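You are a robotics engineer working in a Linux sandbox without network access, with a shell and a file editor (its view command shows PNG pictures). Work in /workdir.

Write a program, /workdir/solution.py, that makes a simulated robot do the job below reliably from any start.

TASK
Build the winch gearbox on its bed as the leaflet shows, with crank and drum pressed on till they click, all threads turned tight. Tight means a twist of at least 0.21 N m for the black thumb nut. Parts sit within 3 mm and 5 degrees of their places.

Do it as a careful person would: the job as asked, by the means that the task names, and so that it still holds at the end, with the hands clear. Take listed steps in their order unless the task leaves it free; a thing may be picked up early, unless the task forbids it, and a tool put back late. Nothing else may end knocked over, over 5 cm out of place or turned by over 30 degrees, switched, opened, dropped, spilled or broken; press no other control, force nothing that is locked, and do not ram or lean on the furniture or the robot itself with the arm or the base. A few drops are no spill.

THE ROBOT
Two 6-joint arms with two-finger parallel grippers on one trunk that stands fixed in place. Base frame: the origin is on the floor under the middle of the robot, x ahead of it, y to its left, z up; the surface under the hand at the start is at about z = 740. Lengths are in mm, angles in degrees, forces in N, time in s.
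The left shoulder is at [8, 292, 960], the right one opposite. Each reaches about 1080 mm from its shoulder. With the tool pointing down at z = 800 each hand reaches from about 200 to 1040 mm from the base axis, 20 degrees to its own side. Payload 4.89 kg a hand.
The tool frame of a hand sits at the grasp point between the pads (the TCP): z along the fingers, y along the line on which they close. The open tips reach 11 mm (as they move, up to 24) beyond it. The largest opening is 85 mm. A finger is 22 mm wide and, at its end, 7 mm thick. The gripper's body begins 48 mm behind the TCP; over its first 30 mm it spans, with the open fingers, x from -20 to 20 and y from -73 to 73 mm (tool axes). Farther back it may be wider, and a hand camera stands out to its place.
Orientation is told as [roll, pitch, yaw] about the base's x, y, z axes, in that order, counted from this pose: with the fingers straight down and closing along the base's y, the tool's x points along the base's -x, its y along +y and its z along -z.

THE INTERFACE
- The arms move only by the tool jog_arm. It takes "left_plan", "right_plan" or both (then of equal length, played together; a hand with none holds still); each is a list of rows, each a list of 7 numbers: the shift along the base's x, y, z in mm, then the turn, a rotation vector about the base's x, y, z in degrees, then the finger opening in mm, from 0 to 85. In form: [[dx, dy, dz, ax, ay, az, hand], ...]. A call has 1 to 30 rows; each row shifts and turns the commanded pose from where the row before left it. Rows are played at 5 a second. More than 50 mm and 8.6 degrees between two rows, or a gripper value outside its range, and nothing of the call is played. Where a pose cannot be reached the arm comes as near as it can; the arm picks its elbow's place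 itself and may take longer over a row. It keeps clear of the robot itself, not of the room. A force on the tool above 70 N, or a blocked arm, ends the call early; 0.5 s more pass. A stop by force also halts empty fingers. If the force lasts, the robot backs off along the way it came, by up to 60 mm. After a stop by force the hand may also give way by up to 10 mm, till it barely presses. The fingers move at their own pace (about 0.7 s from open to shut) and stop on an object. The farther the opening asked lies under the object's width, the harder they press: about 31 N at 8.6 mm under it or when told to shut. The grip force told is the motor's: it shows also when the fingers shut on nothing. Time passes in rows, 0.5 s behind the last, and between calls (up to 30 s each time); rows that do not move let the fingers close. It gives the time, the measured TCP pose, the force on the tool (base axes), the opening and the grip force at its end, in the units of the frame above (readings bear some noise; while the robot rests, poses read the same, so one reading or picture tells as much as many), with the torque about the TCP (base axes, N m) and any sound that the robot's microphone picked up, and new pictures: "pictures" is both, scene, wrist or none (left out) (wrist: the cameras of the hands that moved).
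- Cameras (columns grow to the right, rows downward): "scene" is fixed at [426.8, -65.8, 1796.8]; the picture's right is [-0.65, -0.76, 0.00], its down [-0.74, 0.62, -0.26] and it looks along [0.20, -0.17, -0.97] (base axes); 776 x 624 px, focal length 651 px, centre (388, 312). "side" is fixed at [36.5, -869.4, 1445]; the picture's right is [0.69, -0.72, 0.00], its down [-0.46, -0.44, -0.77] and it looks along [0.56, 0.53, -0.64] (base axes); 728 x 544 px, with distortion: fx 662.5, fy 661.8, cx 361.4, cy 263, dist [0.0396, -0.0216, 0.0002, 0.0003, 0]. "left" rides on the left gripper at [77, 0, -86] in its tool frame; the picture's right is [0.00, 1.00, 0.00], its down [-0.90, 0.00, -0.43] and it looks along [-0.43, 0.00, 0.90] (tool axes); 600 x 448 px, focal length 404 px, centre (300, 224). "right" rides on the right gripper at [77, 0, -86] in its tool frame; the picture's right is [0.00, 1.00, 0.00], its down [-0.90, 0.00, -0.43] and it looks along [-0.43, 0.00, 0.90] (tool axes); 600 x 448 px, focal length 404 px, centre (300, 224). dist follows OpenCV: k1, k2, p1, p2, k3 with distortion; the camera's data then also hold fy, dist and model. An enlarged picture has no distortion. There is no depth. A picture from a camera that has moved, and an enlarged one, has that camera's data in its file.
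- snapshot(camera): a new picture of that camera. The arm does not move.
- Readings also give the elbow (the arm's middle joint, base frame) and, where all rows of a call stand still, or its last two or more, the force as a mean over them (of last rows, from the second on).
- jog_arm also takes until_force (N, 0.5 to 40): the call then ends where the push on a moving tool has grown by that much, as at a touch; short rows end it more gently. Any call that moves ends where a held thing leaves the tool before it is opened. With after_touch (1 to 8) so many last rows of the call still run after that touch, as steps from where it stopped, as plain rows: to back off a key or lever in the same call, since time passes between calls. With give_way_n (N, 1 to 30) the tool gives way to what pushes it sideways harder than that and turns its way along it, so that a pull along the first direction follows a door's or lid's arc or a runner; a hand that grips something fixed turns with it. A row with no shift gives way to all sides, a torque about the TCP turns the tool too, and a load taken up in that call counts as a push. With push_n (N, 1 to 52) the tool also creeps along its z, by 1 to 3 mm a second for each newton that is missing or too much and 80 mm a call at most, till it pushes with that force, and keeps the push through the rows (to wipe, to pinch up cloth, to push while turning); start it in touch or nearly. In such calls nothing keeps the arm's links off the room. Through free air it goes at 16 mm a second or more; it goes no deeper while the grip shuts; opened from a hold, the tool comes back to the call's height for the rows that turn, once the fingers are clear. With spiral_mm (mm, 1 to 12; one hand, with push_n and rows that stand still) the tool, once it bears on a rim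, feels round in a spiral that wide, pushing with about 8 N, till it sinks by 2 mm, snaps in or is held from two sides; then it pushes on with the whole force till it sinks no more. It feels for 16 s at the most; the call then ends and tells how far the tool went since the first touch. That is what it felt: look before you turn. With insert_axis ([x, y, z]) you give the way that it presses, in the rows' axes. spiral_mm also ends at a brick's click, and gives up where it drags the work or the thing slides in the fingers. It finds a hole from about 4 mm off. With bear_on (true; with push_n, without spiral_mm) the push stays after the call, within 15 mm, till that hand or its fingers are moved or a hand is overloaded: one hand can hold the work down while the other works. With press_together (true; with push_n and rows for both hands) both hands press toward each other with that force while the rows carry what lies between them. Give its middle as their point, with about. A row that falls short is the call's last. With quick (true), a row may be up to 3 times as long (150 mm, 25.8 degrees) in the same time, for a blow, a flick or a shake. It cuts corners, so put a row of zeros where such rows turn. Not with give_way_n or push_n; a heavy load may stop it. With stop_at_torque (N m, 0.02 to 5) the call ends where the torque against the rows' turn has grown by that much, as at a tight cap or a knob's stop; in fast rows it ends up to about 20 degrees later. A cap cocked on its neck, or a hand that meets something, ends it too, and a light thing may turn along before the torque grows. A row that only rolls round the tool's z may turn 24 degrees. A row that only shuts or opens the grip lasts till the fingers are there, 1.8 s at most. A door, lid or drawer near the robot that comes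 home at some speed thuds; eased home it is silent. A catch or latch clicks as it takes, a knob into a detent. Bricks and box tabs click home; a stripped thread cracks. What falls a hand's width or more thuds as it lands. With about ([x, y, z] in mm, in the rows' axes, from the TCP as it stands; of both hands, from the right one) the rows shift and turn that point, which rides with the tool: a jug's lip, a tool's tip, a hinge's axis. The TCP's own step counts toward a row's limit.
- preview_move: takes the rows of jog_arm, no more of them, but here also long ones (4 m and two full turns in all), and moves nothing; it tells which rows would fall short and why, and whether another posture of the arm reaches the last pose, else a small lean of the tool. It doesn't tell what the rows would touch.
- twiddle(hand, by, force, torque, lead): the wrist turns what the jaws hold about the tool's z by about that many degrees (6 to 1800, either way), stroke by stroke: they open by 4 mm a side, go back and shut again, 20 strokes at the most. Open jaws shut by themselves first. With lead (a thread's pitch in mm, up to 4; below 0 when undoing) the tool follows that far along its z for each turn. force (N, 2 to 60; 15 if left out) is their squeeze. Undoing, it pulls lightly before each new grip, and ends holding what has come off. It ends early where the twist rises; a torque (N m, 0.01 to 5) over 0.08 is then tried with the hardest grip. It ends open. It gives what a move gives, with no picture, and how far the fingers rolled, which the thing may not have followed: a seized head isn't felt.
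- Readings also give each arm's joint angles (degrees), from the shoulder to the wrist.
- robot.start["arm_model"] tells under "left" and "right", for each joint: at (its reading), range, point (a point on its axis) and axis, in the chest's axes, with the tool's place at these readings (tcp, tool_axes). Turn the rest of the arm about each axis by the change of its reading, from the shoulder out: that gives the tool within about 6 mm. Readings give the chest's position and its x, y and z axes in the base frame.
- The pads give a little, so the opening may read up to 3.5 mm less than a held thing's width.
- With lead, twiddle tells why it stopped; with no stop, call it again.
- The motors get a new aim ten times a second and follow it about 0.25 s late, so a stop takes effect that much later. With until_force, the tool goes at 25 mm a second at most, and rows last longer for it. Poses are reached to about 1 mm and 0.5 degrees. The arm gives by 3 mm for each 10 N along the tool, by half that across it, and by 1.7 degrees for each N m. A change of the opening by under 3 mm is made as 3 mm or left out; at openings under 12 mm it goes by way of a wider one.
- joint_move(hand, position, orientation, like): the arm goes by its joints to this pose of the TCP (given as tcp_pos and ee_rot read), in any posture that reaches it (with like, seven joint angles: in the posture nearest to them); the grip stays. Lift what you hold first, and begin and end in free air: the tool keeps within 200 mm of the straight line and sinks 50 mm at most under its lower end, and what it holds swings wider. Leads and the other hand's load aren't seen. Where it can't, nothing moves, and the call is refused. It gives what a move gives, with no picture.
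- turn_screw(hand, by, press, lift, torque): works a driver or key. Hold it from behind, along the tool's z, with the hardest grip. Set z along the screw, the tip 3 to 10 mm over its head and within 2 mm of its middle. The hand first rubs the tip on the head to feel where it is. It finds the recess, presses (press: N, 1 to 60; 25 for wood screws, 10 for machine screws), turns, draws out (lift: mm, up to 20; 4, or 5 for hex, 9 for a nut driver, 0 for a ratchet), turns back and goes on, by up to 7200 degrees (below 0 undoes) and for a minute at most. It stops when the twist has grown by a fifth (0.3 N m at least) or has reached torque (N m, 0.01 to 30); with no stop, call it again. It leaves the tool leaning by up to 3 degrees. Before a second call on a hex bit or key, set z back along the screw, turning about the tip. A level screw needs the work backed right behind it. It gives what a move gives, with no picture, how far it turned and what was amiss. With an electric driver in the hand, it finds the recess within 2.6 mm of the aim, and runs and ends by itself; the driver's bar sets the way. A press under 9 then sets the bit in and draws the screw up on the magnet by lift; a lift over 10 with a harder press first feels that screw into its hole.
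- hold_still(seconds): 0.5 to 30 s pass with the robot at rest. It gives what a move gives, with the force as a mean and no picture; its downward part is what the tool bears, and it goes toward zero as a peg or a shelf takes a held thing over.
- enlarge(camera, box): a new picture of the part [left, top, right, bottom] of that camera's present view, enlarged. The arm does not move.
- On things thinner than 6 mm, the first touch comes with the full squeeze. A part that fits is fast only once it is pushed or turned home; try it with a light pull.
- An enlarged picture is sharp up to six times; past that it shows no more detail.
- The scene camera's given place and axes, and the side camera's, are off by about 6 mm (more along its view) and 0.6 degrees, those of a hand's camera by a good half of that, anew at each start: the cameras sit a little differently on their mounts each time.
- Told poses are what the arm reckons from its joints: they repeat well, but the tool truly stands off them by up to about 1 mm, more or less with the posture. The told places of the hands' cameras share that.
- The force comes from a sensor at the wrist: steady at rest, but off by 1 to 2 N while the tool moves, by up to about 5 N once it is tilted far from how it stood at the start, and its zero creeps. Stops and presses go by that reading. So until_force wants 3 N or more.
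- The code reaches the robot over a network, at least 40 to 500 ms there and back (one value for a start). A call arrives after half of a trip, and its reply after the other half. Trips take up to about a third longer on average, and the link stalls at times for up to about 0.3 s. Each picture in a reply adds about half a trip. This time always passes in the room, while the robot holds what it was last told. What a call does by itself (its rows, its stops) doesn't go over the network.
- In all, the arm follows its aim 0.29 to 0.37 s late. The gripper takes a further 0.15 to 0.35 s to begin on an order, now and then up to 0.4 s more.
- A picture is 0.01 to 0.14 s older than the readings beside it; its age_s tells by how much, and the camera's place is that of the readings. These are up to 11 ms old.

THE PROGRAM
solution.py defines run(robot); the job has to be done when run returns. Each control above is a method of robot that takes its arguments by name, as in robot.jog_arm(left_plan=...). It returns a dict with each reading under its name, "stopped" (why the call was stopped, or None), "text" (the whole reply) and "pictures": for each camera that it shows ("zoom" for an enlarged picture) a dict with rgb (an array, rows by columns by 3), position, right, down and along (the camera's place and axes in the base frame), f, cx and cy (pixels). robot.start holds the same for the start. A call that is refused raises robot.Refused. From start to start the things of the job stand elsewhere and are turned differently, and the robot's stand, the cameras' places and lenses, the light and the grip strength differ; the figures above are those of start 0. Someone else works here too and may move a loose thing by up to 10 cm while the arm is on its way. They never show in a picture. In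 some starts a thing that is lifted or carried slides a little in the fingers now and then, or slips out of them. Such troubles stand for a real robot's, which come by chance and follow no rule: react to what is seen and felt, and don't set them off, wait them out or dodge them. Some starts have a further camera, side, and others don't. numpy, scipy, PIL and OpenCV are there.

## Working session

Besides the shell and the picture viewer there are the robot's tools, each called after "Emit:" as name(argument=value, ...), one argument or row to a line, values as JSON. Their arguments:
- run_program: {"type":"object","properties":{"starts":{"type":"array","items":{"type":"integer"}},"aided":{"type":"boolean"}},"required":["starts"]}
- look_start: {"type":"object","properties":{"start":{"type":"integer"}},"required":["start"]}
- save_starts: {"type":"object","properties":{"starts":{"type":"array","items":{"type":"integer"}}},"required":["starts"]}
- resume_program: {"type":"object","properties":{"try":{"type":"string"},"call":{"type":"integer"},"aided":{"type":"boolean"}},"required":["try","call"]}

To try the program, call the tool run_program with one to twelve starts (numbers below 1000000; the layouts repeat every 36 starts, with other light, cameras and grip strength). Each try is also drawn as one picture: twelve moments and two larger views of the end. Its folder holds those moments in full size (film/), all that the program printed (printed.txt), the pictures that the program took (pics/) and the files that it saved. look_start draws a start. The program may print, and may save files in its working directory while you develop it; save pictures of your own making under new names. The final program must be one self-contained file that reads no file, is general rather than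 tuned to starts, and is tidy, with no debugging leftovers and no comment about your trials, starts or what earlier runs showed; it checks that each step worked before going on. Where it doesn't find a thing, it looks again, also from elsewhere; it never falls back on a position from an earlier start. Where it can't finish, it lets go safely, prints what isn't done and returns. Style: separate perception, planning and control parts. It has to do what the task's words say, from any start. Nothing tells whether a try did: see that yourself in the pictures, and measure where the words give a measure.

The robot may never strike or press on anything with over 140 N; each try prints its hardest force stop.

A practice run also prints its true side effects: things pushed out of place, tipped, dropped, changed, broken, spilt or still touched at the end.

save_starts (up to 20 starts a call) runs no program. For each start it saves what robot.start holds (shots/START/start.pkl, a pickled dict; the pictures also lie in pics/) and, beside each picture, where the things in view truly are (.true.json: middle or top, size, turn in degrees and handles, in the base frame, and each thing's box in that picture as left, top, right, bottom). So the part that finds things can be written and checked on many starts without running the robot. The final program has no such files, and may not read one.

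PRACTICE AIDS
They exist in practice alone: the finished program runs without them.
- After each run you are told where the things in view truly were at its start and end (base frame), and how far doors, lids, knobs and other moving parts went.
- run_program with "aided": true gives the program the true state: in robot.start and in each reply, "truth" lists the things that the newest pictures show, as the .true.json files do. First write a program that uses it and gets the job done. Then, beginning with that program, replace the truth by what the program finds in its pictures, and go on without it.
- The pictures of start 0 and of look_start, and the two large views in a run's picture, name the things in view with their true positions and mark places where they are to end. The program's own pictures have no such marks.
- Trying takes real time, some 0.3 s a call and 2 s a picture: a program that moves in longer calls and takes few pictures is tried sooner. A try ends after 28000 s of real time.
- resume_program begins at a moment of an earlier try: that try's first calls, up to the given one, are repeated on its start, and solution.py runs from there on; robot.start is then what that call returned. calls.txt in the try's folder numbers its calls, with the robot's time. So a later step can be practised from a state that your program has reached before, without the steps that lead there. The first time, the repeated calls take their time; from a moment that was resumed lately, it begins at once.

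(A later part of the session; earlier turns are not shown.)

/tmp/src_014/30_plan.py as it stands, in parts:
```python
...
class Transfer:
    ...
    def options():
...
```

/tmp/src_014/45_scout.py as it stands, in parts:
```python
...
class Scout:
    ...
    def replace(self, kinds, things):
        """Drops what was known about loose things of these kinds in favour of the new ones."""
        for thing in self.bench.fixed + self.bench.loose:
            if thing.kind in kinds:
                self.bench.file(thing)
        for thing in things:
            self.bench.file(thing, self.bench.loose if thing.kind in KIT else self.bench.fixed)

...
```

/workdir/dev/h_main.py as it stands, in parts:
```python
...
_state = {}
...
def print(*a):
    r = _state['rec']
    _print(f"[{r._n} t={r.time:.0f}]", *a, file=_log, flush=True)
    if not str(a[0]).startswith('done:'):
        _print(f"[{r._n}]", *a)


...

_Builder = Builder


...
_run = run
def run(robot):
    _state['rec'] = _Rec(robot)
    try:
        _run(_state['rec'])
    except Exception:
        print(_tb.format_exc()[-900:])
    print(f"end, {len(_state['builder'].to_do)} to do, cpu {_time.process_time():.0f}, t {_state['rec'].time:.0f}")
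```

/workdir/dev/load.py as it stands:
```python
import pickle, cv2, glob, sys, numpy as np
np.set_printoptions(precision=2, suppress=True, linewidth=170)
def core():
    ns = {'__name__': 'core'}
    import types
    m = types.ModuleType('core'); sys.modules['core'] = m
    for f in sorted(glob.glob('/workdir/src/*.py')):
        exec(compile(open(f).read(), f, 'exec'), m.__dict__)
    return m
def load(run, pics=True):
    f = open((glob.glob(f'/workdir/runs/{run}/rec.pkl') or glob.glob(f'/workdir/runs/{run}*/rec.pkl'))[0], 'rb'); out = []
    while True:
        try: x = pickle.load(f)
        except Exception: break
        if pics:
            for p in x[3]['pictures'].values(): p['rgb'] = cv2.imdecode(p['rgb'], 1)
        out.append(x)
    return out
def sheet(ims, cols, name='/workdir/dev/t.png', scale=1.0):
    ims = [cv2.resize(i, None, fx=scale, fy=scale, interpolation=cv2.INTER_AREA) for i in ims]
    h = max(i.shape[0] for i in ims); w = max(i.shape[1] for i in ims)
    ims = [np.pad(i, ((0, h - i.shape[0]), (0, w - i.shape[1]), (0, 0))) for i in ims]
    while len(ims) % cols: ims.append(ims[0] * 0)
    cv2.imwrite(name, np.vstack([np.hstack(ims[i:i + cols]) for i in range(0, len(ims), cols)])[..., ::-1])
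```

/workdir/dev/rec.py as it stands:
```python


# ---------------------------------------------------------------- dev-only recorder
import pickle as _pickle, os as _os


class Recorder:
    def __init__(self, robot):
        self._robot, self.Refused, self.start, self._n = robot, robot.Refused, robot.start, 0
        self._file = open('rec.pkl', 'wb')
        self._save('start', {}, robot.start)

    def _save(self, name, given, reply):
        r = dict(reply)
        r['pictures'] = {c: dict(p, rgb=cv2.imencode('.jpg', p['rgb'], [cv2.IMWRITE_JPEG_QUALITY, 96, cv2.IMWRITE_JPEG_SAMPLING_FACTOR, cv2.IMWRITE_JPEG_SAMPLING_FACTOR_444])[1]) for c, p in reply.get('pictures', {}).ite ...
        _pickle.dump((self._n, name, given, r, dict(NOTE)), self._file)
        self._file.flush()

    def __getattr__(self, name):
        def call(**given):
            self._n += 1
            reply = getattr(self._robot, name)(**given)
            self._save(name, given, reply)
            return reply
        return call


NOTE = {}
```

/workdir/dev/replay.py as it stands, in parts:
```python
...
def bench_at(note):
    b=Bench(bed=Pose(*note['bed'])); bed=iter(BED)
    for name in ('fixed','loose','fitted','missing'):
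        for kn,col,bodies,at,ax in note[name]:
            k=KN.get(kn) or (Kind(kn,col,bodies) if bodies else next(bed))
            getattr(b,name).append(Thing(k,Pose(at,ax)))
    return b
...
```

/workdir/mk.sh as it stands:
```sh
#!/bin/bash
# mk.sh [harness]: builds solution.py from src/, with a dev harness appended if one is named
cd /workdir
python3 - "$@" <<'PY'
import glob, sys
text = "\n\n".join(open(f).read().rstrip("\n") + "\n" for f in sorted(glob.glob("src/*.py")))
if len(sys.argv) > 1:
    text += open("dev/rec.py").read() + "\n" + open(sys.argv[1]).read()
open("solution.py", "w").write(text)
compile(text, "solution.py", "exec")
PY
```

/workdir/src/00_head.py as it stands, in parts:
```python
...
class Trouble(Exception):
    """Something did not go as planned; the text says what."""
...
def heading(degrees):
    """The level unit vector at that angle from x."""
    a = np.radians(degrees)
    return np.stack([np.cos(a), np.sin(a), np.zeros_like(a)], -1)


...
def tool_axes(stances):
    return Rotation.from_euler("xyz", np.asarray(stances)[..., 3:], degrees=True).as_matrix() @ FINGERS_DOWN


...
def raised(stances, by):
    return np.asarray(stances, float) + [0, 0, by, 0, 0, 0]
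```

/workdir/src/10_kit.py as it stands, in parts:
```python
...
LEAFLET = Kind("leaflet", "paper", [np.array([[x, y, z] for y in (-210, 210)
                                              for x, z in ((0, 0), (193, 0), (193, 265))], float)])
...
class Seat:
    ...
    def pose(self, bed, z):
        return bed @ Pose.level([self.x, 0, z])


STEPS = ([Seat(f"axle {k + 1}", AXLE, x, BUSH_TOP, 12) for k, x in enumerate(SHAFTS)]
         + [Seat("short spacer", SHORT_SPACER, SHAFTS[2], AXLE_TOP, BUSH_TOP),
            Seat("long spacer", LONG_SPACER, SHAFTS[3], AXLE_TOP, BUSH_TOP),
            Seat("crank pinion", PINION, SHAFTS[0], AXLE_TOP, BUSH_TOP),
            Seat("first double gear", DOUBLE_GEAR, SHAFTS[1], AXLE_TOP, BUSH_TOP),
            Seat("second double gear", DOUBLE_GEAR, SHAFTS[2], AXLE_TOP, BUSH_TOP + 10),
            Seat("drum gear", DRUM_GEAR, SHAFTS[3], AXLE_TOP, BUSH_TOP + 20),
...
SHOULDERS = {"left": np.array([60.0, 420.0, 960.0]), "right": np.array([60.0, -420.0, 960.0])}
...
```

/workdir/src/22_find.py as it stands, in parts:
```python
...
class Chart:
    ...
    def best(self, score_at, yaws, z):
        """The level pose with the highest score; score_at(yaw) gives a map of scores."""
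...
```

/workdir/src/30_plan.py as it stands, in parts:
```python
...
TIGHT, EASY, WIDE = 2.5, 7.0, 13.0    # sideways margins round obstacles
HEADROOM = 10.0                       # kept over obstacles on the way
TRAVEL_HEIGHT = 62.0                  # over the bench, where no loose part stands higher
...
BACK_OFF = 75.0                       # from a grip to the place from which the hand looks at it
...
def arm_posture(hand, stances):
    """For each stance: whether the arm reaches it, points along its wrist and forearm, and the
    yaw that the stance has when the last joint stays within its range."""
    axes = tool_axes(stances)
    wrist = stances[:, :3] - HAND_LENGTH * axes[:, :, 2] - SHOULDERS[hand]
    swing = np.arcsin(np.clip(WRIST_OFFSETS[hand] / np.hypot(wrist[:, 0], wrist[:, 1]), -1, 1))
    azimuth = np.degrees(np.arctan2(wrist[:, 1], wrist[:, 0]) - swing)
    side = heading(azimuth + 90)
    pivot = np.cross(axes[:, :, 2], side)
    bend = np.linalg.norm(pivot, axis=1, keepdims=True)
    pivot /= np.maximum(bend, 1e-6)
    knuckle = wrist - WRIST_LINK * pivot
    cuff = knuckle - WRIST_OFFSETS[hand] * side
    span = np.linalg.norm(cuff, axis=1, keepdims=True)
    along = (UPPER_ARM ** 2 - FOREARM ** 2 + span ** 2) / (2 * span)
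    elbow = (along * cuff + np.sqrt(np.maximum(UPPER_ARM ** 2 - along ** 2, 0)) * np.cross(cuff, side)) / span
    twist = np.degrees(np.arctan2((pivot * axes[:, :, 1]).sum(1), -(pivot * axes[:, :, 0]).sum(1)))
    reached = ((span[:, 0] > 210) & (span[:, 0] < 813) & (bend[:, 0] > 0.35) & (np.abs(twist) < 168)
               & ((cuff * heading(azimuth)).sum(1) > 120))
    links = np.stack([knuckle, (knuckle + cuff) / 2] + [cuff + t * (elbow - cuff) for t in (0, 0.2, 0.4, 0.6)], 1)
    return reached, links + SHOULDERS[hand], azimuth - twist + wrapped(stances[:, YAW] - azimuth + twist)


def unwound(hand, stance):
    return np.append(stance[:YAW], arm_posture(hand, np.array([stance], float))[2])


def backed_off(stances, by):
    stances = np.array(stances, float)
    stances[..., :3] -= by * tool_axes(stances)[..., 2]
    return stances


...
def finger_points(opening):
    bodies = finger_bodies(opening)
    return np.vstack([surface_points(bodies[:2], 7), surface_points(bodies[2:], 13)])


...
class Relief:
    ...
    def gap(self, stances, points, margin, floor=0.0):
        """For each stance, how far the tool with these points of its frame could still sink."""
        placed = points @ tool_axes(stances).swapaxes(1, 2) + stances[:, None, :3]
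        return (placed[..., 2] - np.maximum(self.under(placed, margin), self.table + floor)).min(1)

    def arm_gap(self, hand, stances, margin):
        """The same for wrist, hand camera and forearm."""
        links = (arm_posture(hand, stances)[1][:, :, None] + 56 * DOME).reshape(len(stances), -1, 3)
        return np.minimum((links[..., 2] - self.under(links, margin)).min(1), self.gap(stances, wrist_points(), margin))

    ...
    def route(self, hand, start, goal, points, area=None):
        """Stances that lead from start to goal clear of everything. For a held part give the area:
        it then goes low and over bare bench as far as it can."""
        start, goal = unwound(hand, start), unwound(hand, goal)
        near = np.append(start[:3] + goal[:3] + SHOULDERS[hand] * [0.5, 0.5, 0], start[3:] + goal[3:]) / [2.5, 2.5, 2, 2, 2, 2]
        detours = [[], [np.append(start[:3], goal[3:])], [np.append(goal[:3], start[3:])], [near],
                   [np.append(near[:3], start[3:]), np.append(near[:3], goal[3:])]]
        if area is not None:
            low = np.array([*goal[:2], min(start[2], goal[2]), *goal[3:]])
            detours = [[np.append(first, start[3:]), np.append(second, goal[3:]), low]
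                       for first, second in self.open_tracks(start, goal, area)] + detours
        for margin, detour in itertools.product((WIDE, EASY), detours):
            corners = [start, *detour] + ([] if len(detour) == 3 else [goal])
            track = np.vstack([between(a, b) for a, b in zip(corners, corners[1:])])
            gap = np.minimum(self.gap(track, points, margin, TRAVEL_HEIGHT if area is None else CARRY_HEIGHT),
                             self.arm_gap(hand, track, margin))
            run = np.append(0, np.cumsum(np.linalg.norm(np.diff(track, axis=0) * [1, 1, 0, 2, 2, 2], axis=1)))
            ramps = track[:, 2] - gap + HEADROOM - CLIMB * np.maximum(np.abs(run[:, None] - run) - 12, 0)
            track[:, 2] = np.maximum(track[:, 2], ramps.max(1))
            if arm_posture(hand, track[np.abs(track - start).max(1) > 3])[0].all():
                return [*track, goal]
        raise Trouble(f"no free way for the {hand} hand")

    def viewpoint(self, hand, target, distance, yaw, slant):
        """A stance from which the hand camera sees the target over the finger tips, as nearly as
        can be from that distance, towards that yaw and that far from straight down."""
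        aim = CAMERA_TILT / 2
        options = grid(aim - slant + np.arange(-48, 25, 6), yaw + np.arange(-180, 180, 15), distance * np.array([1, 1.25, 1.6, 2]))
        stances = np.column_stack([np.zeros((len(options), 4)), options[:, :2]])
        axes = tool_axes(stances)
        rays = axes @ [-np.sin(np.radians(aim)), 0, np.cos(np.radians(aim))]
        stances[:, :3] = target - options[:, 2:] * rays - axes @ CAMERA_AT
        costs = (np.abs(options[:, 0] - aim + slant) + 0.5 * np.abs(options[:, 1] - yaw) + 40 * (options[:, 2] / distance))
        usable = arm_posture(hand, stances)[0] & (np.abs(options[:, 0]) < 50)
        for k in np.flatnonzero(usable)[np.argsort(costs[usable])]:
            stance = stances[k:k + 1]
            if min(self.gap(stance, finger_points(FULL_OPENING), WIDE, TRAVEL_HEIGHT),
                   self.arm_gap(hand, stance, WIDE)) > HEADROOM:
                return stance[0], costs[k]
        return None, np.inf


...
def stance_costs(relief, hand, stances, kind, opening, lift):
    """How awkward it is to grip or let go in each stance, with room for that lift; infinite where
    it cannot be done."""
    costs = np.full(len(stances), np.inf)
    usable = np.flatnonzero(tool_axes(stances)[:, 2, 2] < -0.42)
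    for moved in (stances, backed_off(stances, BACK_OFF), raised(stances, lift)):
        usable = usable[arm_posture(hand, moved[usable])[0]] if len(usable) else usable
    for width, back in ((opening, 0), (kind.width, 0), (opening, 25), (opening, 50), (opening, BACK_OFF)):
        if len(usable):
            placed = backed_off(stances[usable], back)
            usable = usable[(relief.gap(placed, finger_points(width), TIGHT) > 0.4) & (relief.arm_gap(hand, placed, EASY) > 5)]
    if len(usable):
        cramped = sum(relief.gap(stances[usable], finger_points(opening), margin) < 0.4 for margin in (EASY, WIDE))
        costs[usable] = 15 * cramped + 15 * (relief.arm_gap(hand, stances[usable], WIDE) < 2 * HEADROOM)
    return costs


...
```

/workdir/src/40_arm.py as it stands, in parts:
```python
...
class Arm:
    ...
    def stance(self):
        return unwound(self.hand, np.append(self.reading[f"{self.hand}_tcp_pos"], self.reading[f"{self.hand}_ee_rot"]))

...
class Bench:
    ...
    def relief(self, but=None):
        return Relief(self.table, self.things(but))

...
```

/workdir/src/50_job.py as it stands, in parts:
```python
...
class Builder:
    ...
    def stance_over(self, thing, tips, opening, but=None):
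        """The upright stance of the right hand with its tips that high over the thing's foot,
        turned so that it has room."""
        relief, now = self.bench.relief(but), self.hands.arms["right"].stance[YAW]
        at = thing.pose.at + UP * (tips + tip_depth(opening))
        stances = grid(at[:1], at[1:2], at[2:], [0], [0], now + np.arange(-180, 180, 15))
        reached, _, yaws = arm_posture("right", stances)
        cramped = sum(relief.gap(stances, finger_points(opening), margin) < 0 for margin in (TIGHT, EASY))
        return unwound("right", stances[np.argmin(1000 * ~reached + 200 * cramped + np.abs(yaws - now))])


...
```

Emit:
run_program(
  starts=[0,5,26,11,12,14,18,20],
  aided=true,
)

```text
start 0: the program ran to its end; ended at 955 s after 278 calls; force stops 0; side effects: none; picture: runs/015_start0/film.png
truly, at the start (base frame, mm): steel axle middle [592.0, -49.0, 775.0], turned -119.0 degrees; steel axle middle [577.0, -75.0, 775.0], turned -119.0 degrees; steel axle middle [563.0, -102.0, 775.0], turned -119.0 degrees; steel axle middle [549.0, -128.0, 775.0], turned -119.0 degrees; short spacer middle [490.0, -681.0, 745.0], turned 144.0 degrees; long spacer middle [570.0, -562.0, 750.0], turned -104.0 degrees; crank pinion middle [823.0, -28.0, 767.0], turned -109.0 degrees; double gear middle [481.0, -205.0, 749.0], turned 157.0 degrees; double gear middle [773.0, -129.0, 749.0], turned -67.0 degrees; drum gear middle [743.0, -32.0, 757.0], turned -10.0 degrees; bearing bridge middle [768.0, -388.0, 756.0], turned -96.0 degrees; black thumb nut middle [501.0, -624.0, 747.0], turned -153.0 degrees; black thumb nut middle [692.0, -736.0, 747.0], turned -21.0 degrees; hand crank middle [518.0, -423.0, 760.0],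 turned 123.0 degrees; string drum middle [787.0, -590.0, 754.0], turned 1.0 degrees; red thumb nut middle [717.0, 210.0, 855.0], turned -90.0 degrees
truly, at the end (base frame, mm): steel axle middle [632.0, -407.0, 782.0], turned -120.0 degrees; steel axle middle [632.0, -369.0, 782.0], turned -119.0 degrees; steel axle middle [632.0, -331.0, 782.0], turned -120.0 degrees; steel axle middle [632.0, -292.0, 782.0], turned -121.0 degrees; short spacer middle [633.0, -369.0, 775.0], turned 145.0 degrees; long spacer middle [633.0, -407.0, 780.0], turned -103.0 degrees; crank pinion middle [632.0, -292.0, 797.0], turned -111.0 degrees; double gear middle [633.0, -331.0, 779.0], turned 157.0 degrees; double gear middle [633.0, -369.0, 789.0], turned -67.0 degrees; drum gear middle [633.0, -406.0, 807.0], turned -10.0 degrees; bearing bridge middle [632.0, -349.0, 805.0], turned -90.0 degrees; black thumb nut middle [632.0, -242.0, 816.0], turned -177.0 degrees; black thumb nut middle [632.0, -458.0, 816.0], turned -54.0 degrees; hand crank middle [634.0, -302.0, 831.0], turned -79.0 degrees; string drum middle [633.0, -406.0, 825.0], turned 2.0 degrees; red thumb nut middle [717.0, 430.0, 855.0], turned -90.0 degrees
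[278] end, 0 to do, cpu 40, t 955

start 5: the program ran to its end; ended at 978 s after 276 calls; force stops 0; side effects: none; picture: runs/015_start5/film.png
truly, at the start (base frame, mm): steel axle middle [852.0, 30.0, 775.0], turned -90.0 degrees; steel axle middle [852.0, 0.0, 775.0], turned -90.0 degrees; steel axle middle [852.0, -30.0, 775.0], turned -90.0 degrees; steel axle middle [852.0, -60.0, 775.0], turned -90.0 degrees; short spacer middle [956.0, -589.0, 745.0], turned 46.0 degrees; long spacer middle [762.0, -149.0, 750.0], turned -158.0 degrees; crank pinion middle [799.0, 150.0, 767.0], turned 9.0 degrees; double gear middle [784.0, 39.0, 749.0], turned 89.0 degrees; double gear middle [982.0, -32.0, 749.0], turned 95.0 degrees; drum gear middle [762.0, -76.0, 757.0], turned -132.0 degrees; bearing bridge middle [1000.0, -238.0, 756.0], turned -96.0 degrees; black thumb nut middle [962.0, -647.0, 747.0], turned -155.0 degrees; black thumb nut middle [799.0, -429.0, 747.0], turned 57.0 degrees; hand crank middle [820.0, -279.0, 760.0], turned 17.0 degrees; string drum middle [892.0, -502.0, 754.0], turned 75.0 degrees
truly, at the end (base frame, mm): steel axle middle [882.0, -307.0, 782.0], turned -90.0 degrees; steel axle middle [882.0, -269.0, 782.0], turned -92.0 degrees; steel axle middle [882.0, -231.0, 782.0], turned -91.0 degrees; steel axle middle [882.0, -192.0, 782.0], turned -93.0 degrees; short spacer middle [882.0, -269.0, 775.0], turned 47.0 degrees; long spacer middle [882.0, -307.0, 780.0], turned -158.0 degrees; crank pinion middle [883.0, -192.0, 797.0], turned 4.0 degrees; double gear middle [882.0, -231.0, 779.0], turned 117.0 degrees; double gear middle [882.0, -269.0, 789.0], turned 146.0 degrees; drum gear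 middle [883.0, -307.0, 807.0], turned -133.0 degrees; bearing bridge middle [883.0, -250.0, 805.0], turned -90.0 degrees; black thumb nut middle [882.0, -358.0, 816.0], turned 179.0 degrees; black thumb nut middle [882.0, -142.0, 816.0], turned 30.0 degrees; hand crank middle [883.0, -202.0, 831.0], turned -90.0 degrees; string drum middle [883.0, -307.0, 825.0], turned 74.0 degrees
[276] end, 0 to do, cpu 37, t 978

start 26: the program ran to its end; ended at 919 s after 264 calls; force stops 0; side effects: none; picture: runs/015_start26/film.png
truly, at the start (base frame, mm): steel axle middle [722.0, 72.0, 775.0], turned -58.0 degrees; steel axle middle [738.0, 47.0, 775.0], turned -58.0 degrees; steel axle middle [754.0, 21.0, 775.0], turned -58.0 degrees; steel axle middle [770.0, -4.0, 775.0], turned -58.0 degrees; short spacer middle [759.0, -462.0, 745.0], turned 13.0 degrees; long spacer middle [637.0, -161.0, 750.0], turned 70.0 degrees; crank pinion middle [636.0, 78.0, 767.0], turned -116.0 degrees; double gear middle [533.0, -114.0, 749.0], turned 127.0 degrees; double gear middle [890.0, -39.0, 749.0], turned -2.0 degrees; drum gear middle [922.0, 117.0, 757.0], turned 21.0 degrees; bearing bridge middle [827.0, -282.0, 756.0], turned -89.0 degrees; black thumb nut middle [842.0, -464.0, 747.0], turned 104.0 degrees; black thumb nut middle [699.0, -448.0, 747.0], turned 5.0 degrees; hand crank middle [1025.0, -444.0, 760.0], turned 87.0 degrees; string drum middle [553.0, -326.0, 754.0], turned 74.0 degrees; axle block middle [746.0, 34.0, 751.0], turned -58.0 degrees
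truly, at the end (base frame, mm): steel axle middle [732.0, -307.0, 782.0], turned -60.0 degrees; steel axle middle [732.0, -269.0, 782.0], turned -58.0 degrees; steel axle middle [732.0, -231.0, 782.0], turned -57.0 degrees; steel axle middle [732.0, -193.0, 782.0], turned -58.0 degrees; short spacer middle [732.0, -269.0, 775.0], turned 15.0 degrees; long spacer middle [732.0, -307.0, 780.0], turned 71.0 degrees; crank pinion middle [732.0, -193.0, 797.0], turned -87.0 degrees; double gear middle [732.0, -231.0, 779.0], turned 127.0 degrees; double gear middle [732.0, -269.0, 789.0], turned 2.0 degrees; drum gear middle [732.0, -307.0, 807.0], turned 22.0 degrees; bearing bridge middle [731.0, -250.0, 805.0], turned -90.0 degrees; black thumb nut middle [732.0, -358.0, 816.0], turned 81.0 degrees; black thumb nut middle [732.0, -142.0, 816.0], turned -16.0 degrees; hand crank middle [1025.0, -444.0, 760.0], turned 87.0 degrees; string drum middle [732.0, -307.0, 825.0], turned 75.0 degrees; bridge rest middle [827.0, -282.0, 746.0], turned -89.0 degrees
[263] crank: no free way for the right hand
[264] no crank is found. Not done: crank
[264] the hands are not parked: no free way for the right hand
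[264] end, 1 to do, cpu 39, t 919

start 11: the program ran to its end; ended at 965 s after 276 calls; force stops 0; side effects: none; picture: runs/015_start11/film.png
truly, at the start (base frame, mm): steel axle middle [792.0, -69.0, 775.0], turned -86.0 degrees; steel axle middle [794.0, -99.0, 775.0], turned -86.0 degrees; steel axle middle [796.0, -129.0, 775.0], turned -86.0 degrees; steel axle middle [798.0, -159.0, 775.0], turned -86.0 degrees; short spacer middle [893.0, -414.0, 745.0], turned -82.0 degrees; long spacer middle [816.0, -641.0, 750.0], turned 173.0 degrees; crank pinion middle [982.0, -125.0, 767.0], turned 122.0 degrees; double gear middle [691.0, -328.0, 749.0], turned -68.0 degrees; double gear middle [878.0, -147.0, 749.0], turned 131.0 degrees; drum gear middle [867.0, -55.0, 757.0], turned -175.0 degrees; bearing bridge middle [954.0, -300.0, 756.0], turned -90.0 degrees; black thumb nut middle [705.0, -593.0, 747.0], turned -103.0 degrees; black thumb nut middle [930.0, -507.0, 747.0], turned 160.0 degrees; hand crank middle [878.0, -589.0, 760.0], turned -133.0 degrees; string drum middle [655.0, -524.0, 754.0], turned 23.0 degrees; red thumb nut middle [917.0, 210.0, 855.0], turned -90.0 degrees
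truly, at the end (base frame, mm): steel axle middle [832.0, -407.0, 782.0], turned -76.0 degrees; steel axle middle [832.0, -369.0, 782.0], turned -86.0 degrees; steel axle middle [832.0, -331.0, 782.0], turned -89.0 degrees; steel axle middle [832.0, -292.0, 782.0], turned -90.0 degrees; short spacer middle [832.0, -369.0, 775.0], turned -154.0 degrees; long spacer middle [833.0, -407.0, 780.0], turned 175.0 degrees; crank pinion middle [832.0, -292.0, 797.0], turned -148.0 degrees; double gear middle [832.0, -331.0, 779.0], turned -118.0 degrees; double gear middle [832.0, -369.0, 789.0], turned 161.0 degrees; drum gear middle [832.0, -407.0, 807.0], turned -177.0 degrees; bearing bridge middle [832.0, -349.0, 805.0], turned -90.0 degrees; black thumb nut middle [832.0, -242.0, 816.0], turned -124.0 degrees; black thumb nut middle [832.0, -458.0, 816.0], turned 135.0 degrees; hand crank middle [832.0, -302.0, 831.0], turned -90.0 degrees; string drum middle [832.0, -407.0, 825.0], turned 23.0 degrees
[276] end, 0 to do, cpu 37, t 965

start 12: the program ran to its end; ended at 1068 s after 292 calls; force stops 0; side effects: none; picture: runs/015_start12/film.png
truly, at the start (base frame, mm): steel axle middle [840.0, 77.0, 775.0], turned -97.0 degrees; steel axle middle [836.0, 47.0, 775.0], turned -97.0 degrees; steel axle middle [833.0, 17.0, 775.0], turned -97.0 degrees; steel axle middle [829.0, -13.0, 775.0], turned -97.0 degrees; short spacer middle [723.0, -461.0, 745.0], turned -110.0 degrees; long spacer middle [1038.0, -621.0, 750.0], turned 7.0 degrees; crank pinion middle [794.0, -83.0, 767.0], turned -131.0 degrees; double gear middle [909.0, -27.0, 749.0], turned 81.0 degrees; double gear middle [1042.0, -98.0, 749.0], turned -128.0 degrees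; drum gear middle [675.0, -86.0, 757.0], turned -87.0 degrees; bearing bridge middle [1000.0, -298.0, 756.0], turned -94.0 degrees; black thumb nut middle [811.0, -254.0, 747.0], turned 14.0 degrees; black thumb nut middle [790.0, -352.0, 747.0], turned -165.0 degrees; hand crank middle [924.0, -554.0, 760.0], turned -81.0 degrees; string drum middle [775.0, -628.0, 754.0], turned -13.0 degrees; axle block middle [835.0, 32.0, 751.0], turned -97.0 degrees
truly, at the end (base frame, mm): steel axle middle [882.0, -307.0, 782.0], turned -93.0 degrees; steel axle middle [882.0, -269.0, 782.0], turned -91.0 degrees; steel axle middle [882.0, -231.0, 782.0], turned -90.0 degrees; steel axle middle [882.0, -193.0, 782.0], turned -83.0 degrees; short spacer middle [882.0, -269.0, 775.0], turned -110.0 degrees; long spacer middle [882.0, -307.0, 780.0], turned -23.0 degrees; crank pinion middle [883.0, -193.0, 797.0], turned -140.0 degrees; double gear middle [883.0, -231.0, 779.0], turned 81.0 degrees; double gear middle [882.0, -269.0, 789.0], turned -126.0 degrees; drum gear middle [883.0, -307.0, 807.0], turned -87.0 degrees; bearing bridge middle [883.0, -250.0, 805.0], turned -90.0 degrees; black thumb nut middle [882.0, -358.0, 816.0], turned -2.0 degrees; black thumb nut middle [882.0, -142.0, 816.0], turned 172.0 degrees; hand crank middle [882.0, -203.0, 831.0], turned -90.0 degrees; string drum middle [883.0, -307.0, 825.0], turned -13.0 degrees
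[292] end, 0 to do, cpu 39, t 1068

start 14: the program ran to its end; ended at 1064 s after 321 calls; force stops 0; side effects: none; picture: runs/015_start14/film.png
truly, at the start (base frame, mm): steel axle middle [751.0, -48.0, 775.0], turned -115.0 degrees; steel axle middle [739.0, -75.0, 775.0], turned -115.0 degrees; steel axle middle [726.0, -103.0, 775.0], turned -115.0 degrees; steel axle middle [713.0, -130.0, 775.0], turned -115.0 degrees; short spacer middle [1012.0, -333.0, 745.0], turned -107.0 degrees; long spacer middle [1074.0, -541.0, 750.0], turned -94.0 degrees; crank pinion middle [717.0, -266.0, 767.0], turned -25.0 degrees; double gear middle [591.0, 23.0, 749.0], turned -80.0 degrees; double gear middle [989.0, -105.0, 749.0], turned -136.0 degrees; drum gear middle [1021.0, 120.0, 757.0], turned -114.0 degrees; bearing bridge middle [950.0, -301.0, 756.0], turned -83.0 degrees; black thumb nut middle [800.0, -485.0, 747.0], turned -12.0 degrees; black thumb nut middle [677.0, -454.0, 747.0], turned -36.0 degrees; hand crank middle [687.0, -532.0, 760.0], turned -24.0 degrees; string drum middle [870.0, -449.0, 754.0], turned 160.0 degrees; axle block middle [732.0, -89.0, 751.0], turned -115.0 degrees
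truly, at the end (base frame, mm): steel axle middle [832.0, -307.0, 782.0], turned -123.0 degrees; steel axle middle [832.0, -269.0, 782.0], turned -101.0 degrees; steel axle middle [832.0, -231.0, 782.0], turned -123.0 degrees; steel axle middle [833.0, -193.0, 782.0], turned -123.0 degrees; short spacer middle [832.0, -269.0, 775.0], turned -70.0 degrees; long spacer middle [832.0, -307.0, 780.0], turned -93.0 degrees; crank pinion middle [833.0, -193.0, 797.0], turned -62.0 degrees; double gear middle [832.0, -231.0, 779.0], turned -49.0 degrees; double gear middle [832.0, -269.0, 789.0], turned -109.0 degrees; drum gear middle [833.0, -307.0, 807.0], turned -113.0 degrees; bearing bridge middle [832.0, -250.0, 805.0], turned -90.0 degrees; black thumb nut middle [832.0, -358.0, 816.0], turned -32.0 degrees; black thumb nut middle [832.0, -142.0, 816.0], turned -60.0 degrees; hand crank middle [833.0, -203.0, 831.0], turned -91.0 degrees; string drum middle [833.0, -307.0, 825.0], turned 161.0 degrees
[127] long spacer: the fingers did not close on it
[321] end, 0 to do, cpu 45, t 1064

start 18: the program ran to its end; ended at 1064 s after 305 calls; force stops 0; side effects: none; picture: runs/015_start18/film.png
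truly, at the start (base frame, mm): steel axle middle [732.0, 10.0, 775.0], turned -73.0 degrees; steel axle middle [740.0, -18.0, 775.0], turned -73.0 degrees; steel axle middle [749.0, -47.0, 775.0], turned -73.0 degrees; steel axle middle [758.0, -76.0, 775.0], turned -73.0 degrees; short spacer middle [927.0, -381.0, 745.0], turned -168.0 degrees; long spacer middle [1080.0, -568.0, 750.0], turned 104.0 degrees; crank pinion middle [875.0, -5.0, 767.0], turned -175.0 degrees; double gear middle [947.0, -42.0, 749.0], turned 11.0 degrees; double gear middle [640.0, -188.0, 749.0], turned 128.0 degrees; drum gear middle [1069.0, 93.0, 757.0], turned -35.0 degrees; bearing bridge middle [944.0, -216.0, 756.0], turned -77.0 degrees; black thumb nut middle [727.0, -414.0, 747.0], turned 171.0 degrees; black thumb nut middle [839.0, -603.0, 747.0], turned 175.0 degrees; hand crank middle [674.0, -460.0, 760.0], turned 115.0 degrees; string drum middle [709.0, -306.0, 754.0], turned -64.0 degrees; axle block middle [745.0, -33.0, 751.0], turned -73.0 degrees
truly, at the end (base frame, mm): steel axle middle [832.0, -307.0, 782.0], turned -79.0 degrees; steel axle middle [832.0, -269.0, 782.0], turned -78.0 degrees; steel axle middle [832.0, -231.0, 782.0], turned -78.0 degrees; steel axle middle [832.0, -192.0, 782.0], turned -76.0 degrees; short spacer middle [832.0, -269.0, 775.0], turned 180.0 degrees; long spacer middle [832.0, -307.0, 780.0], turned 111.0 degrees; crank pinion middle [832.0, -192.0, 797.0], turned 153.0 degrees; double gear middle [832.0, -269.0, 789.0], turned 30.0 degrees; double gear middle [832.0, -231.0, 779.0], turned 145.0 degrees; drum gear middle [833.0, -307.0, 807.0], turned -39.0 degrees; bearing bridge middle [833.0, -250.0, 805.0],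 turned -90.0 degrees; black thumb nut middle [832.0, -142.0, 816.0], turned 158.0 degrees; black thumb nut middle [832.0, -358.0, 816.0], turned 143.0 degrees; hand crank middle [832.0, -202.0, 831.0], turned -90.0 degrees; string drum middle [833.0, -307.0, 825.0], turned -63.0 degrees
[305] end, 0 to do, cpu 41, t 1064

start 20: the program ran to its end; ended at 1061 s after 288 calls; force stops 0; side effects: none; picture: runs/015_start20/film.png
truly, at the start (base frame, mm): steel axle middle [724.0, -56.0, 775.0], turned -101.0 degrees; steel axle middle [718.0, -86.0, 775.0], turned -101.0 degrees; steel axle middle [712.0, -115.0, 775.0], turned -101.0 degrees; steel axle middle [706.0, -145.0, 775.0], turned -101.0 degrees; short spacer middle [1040.0, -510.0, 745.0], turned 91.0 degrees; long spacer middle [823.0, -448.0, 750.0], turned -21.0 degrees; crank pinion middle [621.0, -107.0, 767.0], turned 125.0 degrees; double gear middle [692.0, -291.0, 749.0], turned -179.0 degrees; double gear middle [844.0, 85.0, 749.0], turned 96.0 degrees; drum gear middle [959.0, -48.0, 757.0], turned 9.0 degrees; bearing bridge middle [957.0, -245.0, 756.0], turned -92.0 degrees; black thumb nut middle [698.0, -384.0, 747.0], turned 71.0 degrees; black thumb nut middle [772.0, -468.0, 747.0], turned -147.0 degrees; hand crank middle [622.0, -411.0, 760.0], turned -20.0 degrees; string drum middle [1117.0, -547.0, 754.0], turned -30.0 degrees; axle block middle [715.0, -101.0, 751.0], turned -101.0 degrees
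truly, at the end (base frame, mm): steel axle middle [832.0, -307.0, 782.0], turned -103.0 degrees; steel axle middle [832.0, -269.0, 782.0], turned -101.0 degrees; steel axle middle [832.0, -231.0, 782.0], turned -103.0 degrees; steel axle middle [832.0, -192.0, 782.0], turned -104.0 degrees; short spacer middle [832.0, -269.0, 775.0], turned 136.0 degrees; long spacer middle [832.0, -307.0, 780.0], turned -45.0 degrees; crank pinion middle [832.0, -193.0, 797.0], turned 170.0 degrees; double gear middle [832.0, -231.0, 779.0], turned 156.0 degrees; double gear middle [832.0, -268.0, 789.0], turned 114.0 degrees; drum gear middle [832.0, -307.0, 807.0], turned 9.0 degrees; bearing bridge middle [832.0, -250.0, 805.0], turned -90.0 degrees; black thumb nut middle [832.0, -142.0, 816.0], turned 50.0 degrees; black thumb nut middle [832.0, -358.0, 816.0], turned -174.0 degrees; hand crank middle [832.0, -203.0, 831.0], turned -90.0 degrees; string drum middle [832.0, -307.0, 825.0], turned -31.0 degrees
[288] end, 0 to do, cpu 38, t 1061
```

```bash
cd /workdir && python3 dev/show.py 015_start26 256 264 | cut -c1-200; cd dev; cat > p5.py <<'E'
from replay import *
R=load('015_start26',False); n=264; b=bench_at(R[n][4]); r=R[n][3]
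st=unwound('right',np.append(r['right_tcp_pos'],r['right_ee_rot'])); rel=b.relief(); print(st)
print([(t.kind.name,t.pose.at,round(t.pose.yaw)) for t in b.fixed if t.kind is LEAFLET])
for m in (WIDE,EASY,TIGHT): print(m,rel.gap(st[None],finger_points(46),m,TRAVEL_HEIGHT),rel.arm_gap('right',st[None],m))
for h in (0,20,40,60,80,120): print(h,arm_posture('right',raised(st,h)[None])[0])
E
python3 p5.py; python3 show.py 015_start14 120 150 long | cut -c1-200
```

```text
256 r press_home>press 10r[0 0 0 0 0 0]0 push_n=30 -> 731.9 -306.4 862.3 | -0 -0 -20 w 0.0 F -3 -1 29  snap
257 r press_home>back_off 7r[-0 0 75 0 0 0]0  -> 731.0 -306.2 923.1 | -0 -0 -20 w 0.0 F 0 0 -1  
258 r press_home>back_off 4r[1 0 14 -0 0 -0]0  -> 731.9 -306.5 937.1 | -0 -0 -20 w 0.0 F 0 0 -1  
259 r pick>send>travel 17r[272 -180 -98 7 -19 79]46  -> 1003.1 -487.0 838.6 | 0 -22 59 w 46.4 F 0 0 -0  
261 r pick 5r[9 12 -32 0 -0 3]46  -> 1012.1 -474.8 806.6 | 0 -23 62 w 46.4 F 0 0 0  
262 r pick>feel 13r[7 13 -37 -0 -0 -0]46 until_=8.0 -> 1020.1 -461.5 769.0 | 0 -23 62 w 46.4 F 0 0 -0  
263 r pick>grip 1r[0 0 0 0 0 0]0  -> 1020.1 -461.5 768.9 | 0 -23 62 w 24.0 F 0 -0 -0  
264 r let_go>grip 1r[0 0 0 0 0 0]34  -> 1020.1 -461.5 769.0 | 0 -23 62 w 34.0 F 0 0 -0  
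[1020.1 -461.5  769.     0.1  -22.6   61.6]
[('leaflet', array([ 966.58, -193.63,  740.03]), 0), ('leaflet', array([951.58, 421.37, 740.03]), 0)]
13.0 [-57.17] [56.21]
7.0 [-57.17] [56.21]
2.5 [-57.17] [56.21]
0 [False]
20 [False]
40 [False]
60 [False]
80 [False]
120 [False]
120 >height_on_pin>view>look [([1074.0, -541.0, 750.0], -94.0, 0)]
121 r pick>send>travel 15r[180 -243 -32 -10 -15 35]38  -> 1026.0 -528.7 833.7 | 0 -30 -15 w 38.1 F 2 -1 -0  
122 pick>look [([1074.0, -541.0, 750.0], -94.0, 0)]
123 r pick 5r[17 -3 -30 -0 0 -0]38  -> 1042.5 -531.3 802.4 | 0 -30 -15 w 38.1 F 2 -0 -0  
124 r pick>feel 13r[20 -6 -34 -0 0 -0]38 until_=8.0 -> 1061.9 -536.4 768.5 | 0 -30 -15 w 38.1 F 2 -0 0  
125 r pick>grip 1r[0 0 0 0 0 0]0  -> 1061.8 -536.4 768.8 | 0 -30 -15 w 0.0 F 2 -0 -0  
126 r pick>grip 1r[0 0 0 0 0 0]38  -> 1061.8 -536.4 768.8 | 0 -30 -15 w 38.1 F 2 -0 -0  
127 r pick>back_off 7r[-36 10 65 0 0 0]38  -> 1025.3 -527.1 834.0 | 0 -30 -15 w 38.1 F 2 -0 -1  
128 r enexpr>>view>send>travel 10r[-31 -13 138 1 11 15]85  -> 995.4 -540.0 972.1 | -0 -19 -0 w 84.8 F 1 -0 -1  
129 find><genexpr>>view>look [([1072.0, -597.0, 750.0], -92.0, 0)]
130 r enexpr>>view>send>travel 27r[10 68 -7 -30 13 135]85  -> 1005.8 -472.0 965.0 | 0 23 135 w 84.8 F 1 1 0  
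131 find><genexpr>>view>look [([1072.0, -597.0, 750.0], -92.0, 0)]
132 r enexpr>>view>send>travel 24r[46 -134 -115 48 -7 -105]85  -> 1052.0 -606.4 849.5 | -0 -33 30 w 84.8 F 1 -2 -0  
133 mine><genexpr>>view>look [([1072.0, -597.0, 750.0], -92.0, 0)]
134 r enexpr>>view>send>travel 4r[0 0 0 0 0 0]85  -> 1052.1 -606.3 849.7 | 0 -33 30 w 84.8 F 1 -2 -1  
135 mine><genexpr>>view>look [([1072.0, -597.0, 750.0], -92.0, 0)]
136 r enexpr>>view>send>travel 11r[0 21 0 -0 -0 -60]85  -> 1052.8 -585.5 849.9 | -0 -33 -29 w 84.8 F 2 -0 -1  
137 mine><genexpr>>view>look [([1072.0, -597.0, 750.0], -92.0, 0)]
138 r enexpr>>view>send>travel 6r[3 4 -0 -0 -0 -16]85  -> 1055.3 -581.7 850.4 | -0 -34 -45 w 84.8 F 2 0 -0  
139 mine><genexpr>>view>look [([1072.0, -597.0, 750.0], -92.0, 0)]
140 r pick>send>travel 9r[-26 11 -17 2 3 14]38  -> 1028.9 -570.7 833.1 | 0 -30 -31 w 37.5 F 2 0 -0  
141 pick>look [([1072.0, -597.0, 750.0], -92.0, 0)]
142 r pick 5r[15 -9 -30 0 0 0]38  -> 1044.4 -579.2 803.2 | 0 -30 -31 w 37.5 F 2 0 -1  
143 r pick>feel 13r[17 -10 -35 -0 -0 0]38 until_=8.0 -> 1060.9 -589.5 768.4 | 0 -30 -30 w 37.5 F 2 -0 -0  
144 r pick>grip 1r[0 0 0 0 0 0]0  -> 1060.8 -589.5 768.4 | 0 -30 -30 w 15.1 F 3 -0 -0  
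145 r lower>travel 18r[-208 22 14 -0 -0 1]0  -> 853.1 -567.3 782.3 | -0 -30 -30 w 15.1 F 2 0 -1  
146 r lower>feel 6r[0 -0 -19 0 -0 0]0 until_=8.0 -> 853.2 -567.3 768.5 | -0 -30 -30 w 15.1 F 2 0 0 row 6: touch; the commanded pose now lies on the row's line, as far al 
147 r release>grip 1r[0 0 0 0 0 0]26  -> 853.2 -567.3 768.5 | -0 -30 -30 w 26.0 F 2 0 -0  
148 r release>back_off 7r[-33 19 65 0 0 0]26  -> 820.8 -548.4 832.5 | -0 -30 -30 w 26.0 F 2 0 -1  
149 r pick>send>travel 11r[43 -25 9 18 24 -15]38  -> 863.5 -574.1 841.8 | 0 0 -45 w 38.1 F -0 1 0  
150 pick>look [([864.0, -575.0, 750.0], -93.0, 0)]
```

```bash
cd /workdir && python3 - <<'E'
p='src/30_plan.py'; s=open(p).read()
s=s.replace('''    """For each stance: whether the arm reaches it, points along its wrist and forearm, and the
    yaw that the stance has when the last joint stays within its range."""''','''    """For each stance: how much reach the arm has to spare (below 0 where it can't take it), points along
    its wrist and forearm, and the yaw that the stance has when the last joint stays within its range."""''')
s=s.replace('''    reached = ((span[:, 0] > 210) & (span[:, 0] < 813) & (bend[:, 0] > 0.35) & (np.abs(twist) < 168)
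               & ((cuff * heading(azimuth)).sum(1) > 120))
''','''    spare = np.min([813 - span[:, 0], span[:, 0] - 210, 300 * (bend[:, 0] - 0.35), 3 * (168 - np.abs(twist)),
                    (cuff * heading(azimuth)).sum(1) - 120], 0)
''')
s=s.replace("    return reached, links + SHOULDERS[hand]","    return spare, links + SHOULDERS[hand]")
s=s.replace('''        for margin, detour in itertools.product((WIDE, EASY), detours):
''','''        best = (-25.0, None)
        for margin, detour in itertools.product((WIDE, EASY), detours):
''')
s=s.replace('''            if arm_posture(hand, track[np.abs(track - start).max(1) > 3])[0].all():
                return [*track, goal]
        raise Trouble(f"no free way for the {hand} hand")
''','''            best = max(best, (arm_posture(hand, track)[0].min(), [*track, goal]), key=lambda option: option[0])
            if best[0] > 0:
                break
        if not best[1]:
            raise Trouble(f"no free way for the {hand} hand")
        return best[1]
''')
s=s.replace("usable = arm_posture(hand, stances)[0] & (np.abs(options[:, 0]) < 50)","usable = (arm_posture(hand, stances)[0] > 5) & (np.abs(options[:, 0]) < 50)")
s=s.replace('''    usable = np.flatnonzero(tool_axes(stances)[:, 2, 2] < -0.42)
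    for moved in (stances, backed_off(stances, BACK_OFF), raised(stances, lift)):
        usable = usable[arm_posture(hand, moved[usable])[0]] if len(usable) else usable
''','''    usable = np.flatnonzero(tool_axes(stances)[:, 2, 2] < -0.42)
    if len(usable):
        moved = [stances[usable], backed_off(stances[usable], BACK_OFF), raised(stances[usable], lift)]
        spare = np.full(len(stances), -1.0)
        spare[usable] = arm_posture(hand, np.vstack(moved))[0].reshape(3, -1).min(0)
        usable = np.flatnonzero(spare > 0)
''')
s=s.replace('''        costs[usable] = 15 * cramped + 15 * (relief.arm_gap(hand, stances[usable], WIDE) < 2 * HEADROOM)
''','''        cramped += relief.arm_gap(hand, stances[usable], WIDE) < 2 * HEADROOM
        costs[usable] = 15 * cramped + np.maximum(12 - spare[usable], 0)
''')
open(p,'w').write(s)
p='src/50_job.py'; s=open(p).read()
s=s.replace('''        reached, _, yaws = arm_posture("right", stances)''','''        spare, _, yaws = arm_posture("right", stances)''').replace("1000 * ~reached","1000 * (spare < 0)")
open(p,'w').write(s)
E
grep -n "arm_posture" src/*.py | cut -c1-170; cd dev; python3 t_plan.py 26 5 10 14 18 20 | sed "s/first double gear/dg1/g; s/second double gear/dg2/g; s/thumb //g; s/'//g; s/ lean/ l/g"
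```

```text
src/30_plan.py:16:def arm_posture(hand, stances):
src/30_plan.py:40:    return np.append(stance[:YAW], arm_posture(hand, np.array([stance], float))[2])
src/30_plan.py:119:        links = (arm_posture(hand, stances)[1][:, :, None] + 56 * DOME).reshape(len(stances), -1, 3)
src/30_plan.py:156:            best = max(best, (arm_posture(hand, track)[0].min(), [*track, goal]), key=lambda option: option[0])
src/30_plan.py:173:        usable = (arm_posture(hand, stances)[0] > 5) & (np.abs(options[:, 0]) < 50)
src/30_plan.py:251:        spare[usable] = arm_posture(hand, np.vstack(moved))[0].reshape(3, -1).min(0)
src/30_plan.py:329:            pick_yaws, place_yaws = arm_posture(hand, picks)[2], arm_posture(hand, places)[2]
src/50_job.py:194:        spare, _, yaws = arm_posture("right", stances)
26 [ 732. -250.] 10s max 3.8 [drum gear: l22, crank:relay roll-12, crank: rows61]
5 [ 882. -250.] 6s max 1.1 [axle 4: l8, crank pinion: l8, dg2: l22, bridge: roll12, nut 2: l-7]
10 [ 882. -250.] 7s max 1.0 [axle 4: l-7, short spacer: l-7, dg2:Lrelay l-30, drum gear: l22, bridge: roll12, crank: rows62]
14 [ 832. -250.] 9s max 2.0 [short spacer: l-15, long spacer:relay l-30, dg2: l-22, drum gear:Lrelay l-22]
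18 [ 832. -250.] 11s max 2.1 [long spacer:relay l-30, crank pinion: l-7, dg2: l-15, drum gear:Lrelay l45, crank: rows72]
20 [ 832. -250.] 9s max 2.3 [short spacer: l-22, dg2: l-7, drum gear: l-15, bridge: l-7, drum:relay l-38]
```

```bash
cd /workdir && python3 - <<'E'
s=open('dev/h_main.py').read()
s=s.replace('''_Builder = Builder
''','''class _Dropper:
    """dev only: lets go of the part somewhere along its first carry, to practise the recovery"""
    def __init__(self, rec):
        self.rec, self.Refused, self.start, self.done = rec, rec.Refused, rec.start, set()
        self.rng = np.random.default_rng(int(abs(sum(rec.start['right_tcp_pos'])) * 1000) + SEED)
        self.first = self.rng.choice(FIRSTS)

    def __getattr__(self, name):
        return getattr(self.rec, name)

    def jog_arm(self, **given):
        b = _state['builder']; step = len(STEPS) - len(b.to_do)
        stack = [f.name for f in _tb.extract_stack()]
        if b.held and 'travel' in stack and step not in self.done and step >= self.first:
            key = [k for k in given if k.endswith('_plan')][0]; rows = [list(r) for r in given[key]]
            end = b.held[0].stance[:2] + np.sum(rows, 0)[:2]
            last = np.linalg.norm(end - b.to_do[0].pose(b.bed if hasattr(b, 'bed') else b.bench.bed, 0).at[:2]) < 45
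            if len(rows) > 8 and (last or self.rng.random() < 0.3):
                self.done.add(step)
                if self.rng.random() < CHANCE:
                    k = int(self.rng.integers(3, len(rows) - 2))
                    rows = rows[:k + 3]
                    for r in rows[k:]:
                        r[6] = b.held[1].kind.width + 12
                    self.rec.jog_arm(**{key: rows + [[0.0] * 6 + [rows[-1][6]]] * (len(rows) < 30)})
                    reply = dict(self.rec.jog_arm(**{key: [[0.0] * 7]}))
                    reply['stopped'] = 'injected drop'
                    return reply
        return self.rec.jog_arm(**given)


SEED, FIRSTS, CHANCE = 0, [0, 0, 4, 4, 7, 10, 11], 0.8
_Builder = Builder
''')
s=s.replace("_run(_state['rec'])","_run(_Dropper(_state['rec']))")
s=s.replace("""    if not str(a[0]).startswith('done:'):""","""    if str(a[0]).startswith(('end', 'Trace')):""")
open('dev/h_drop.py','w').write(s)
E
./mk.sh dev/h_drop.py
```

```text
(no output)
```

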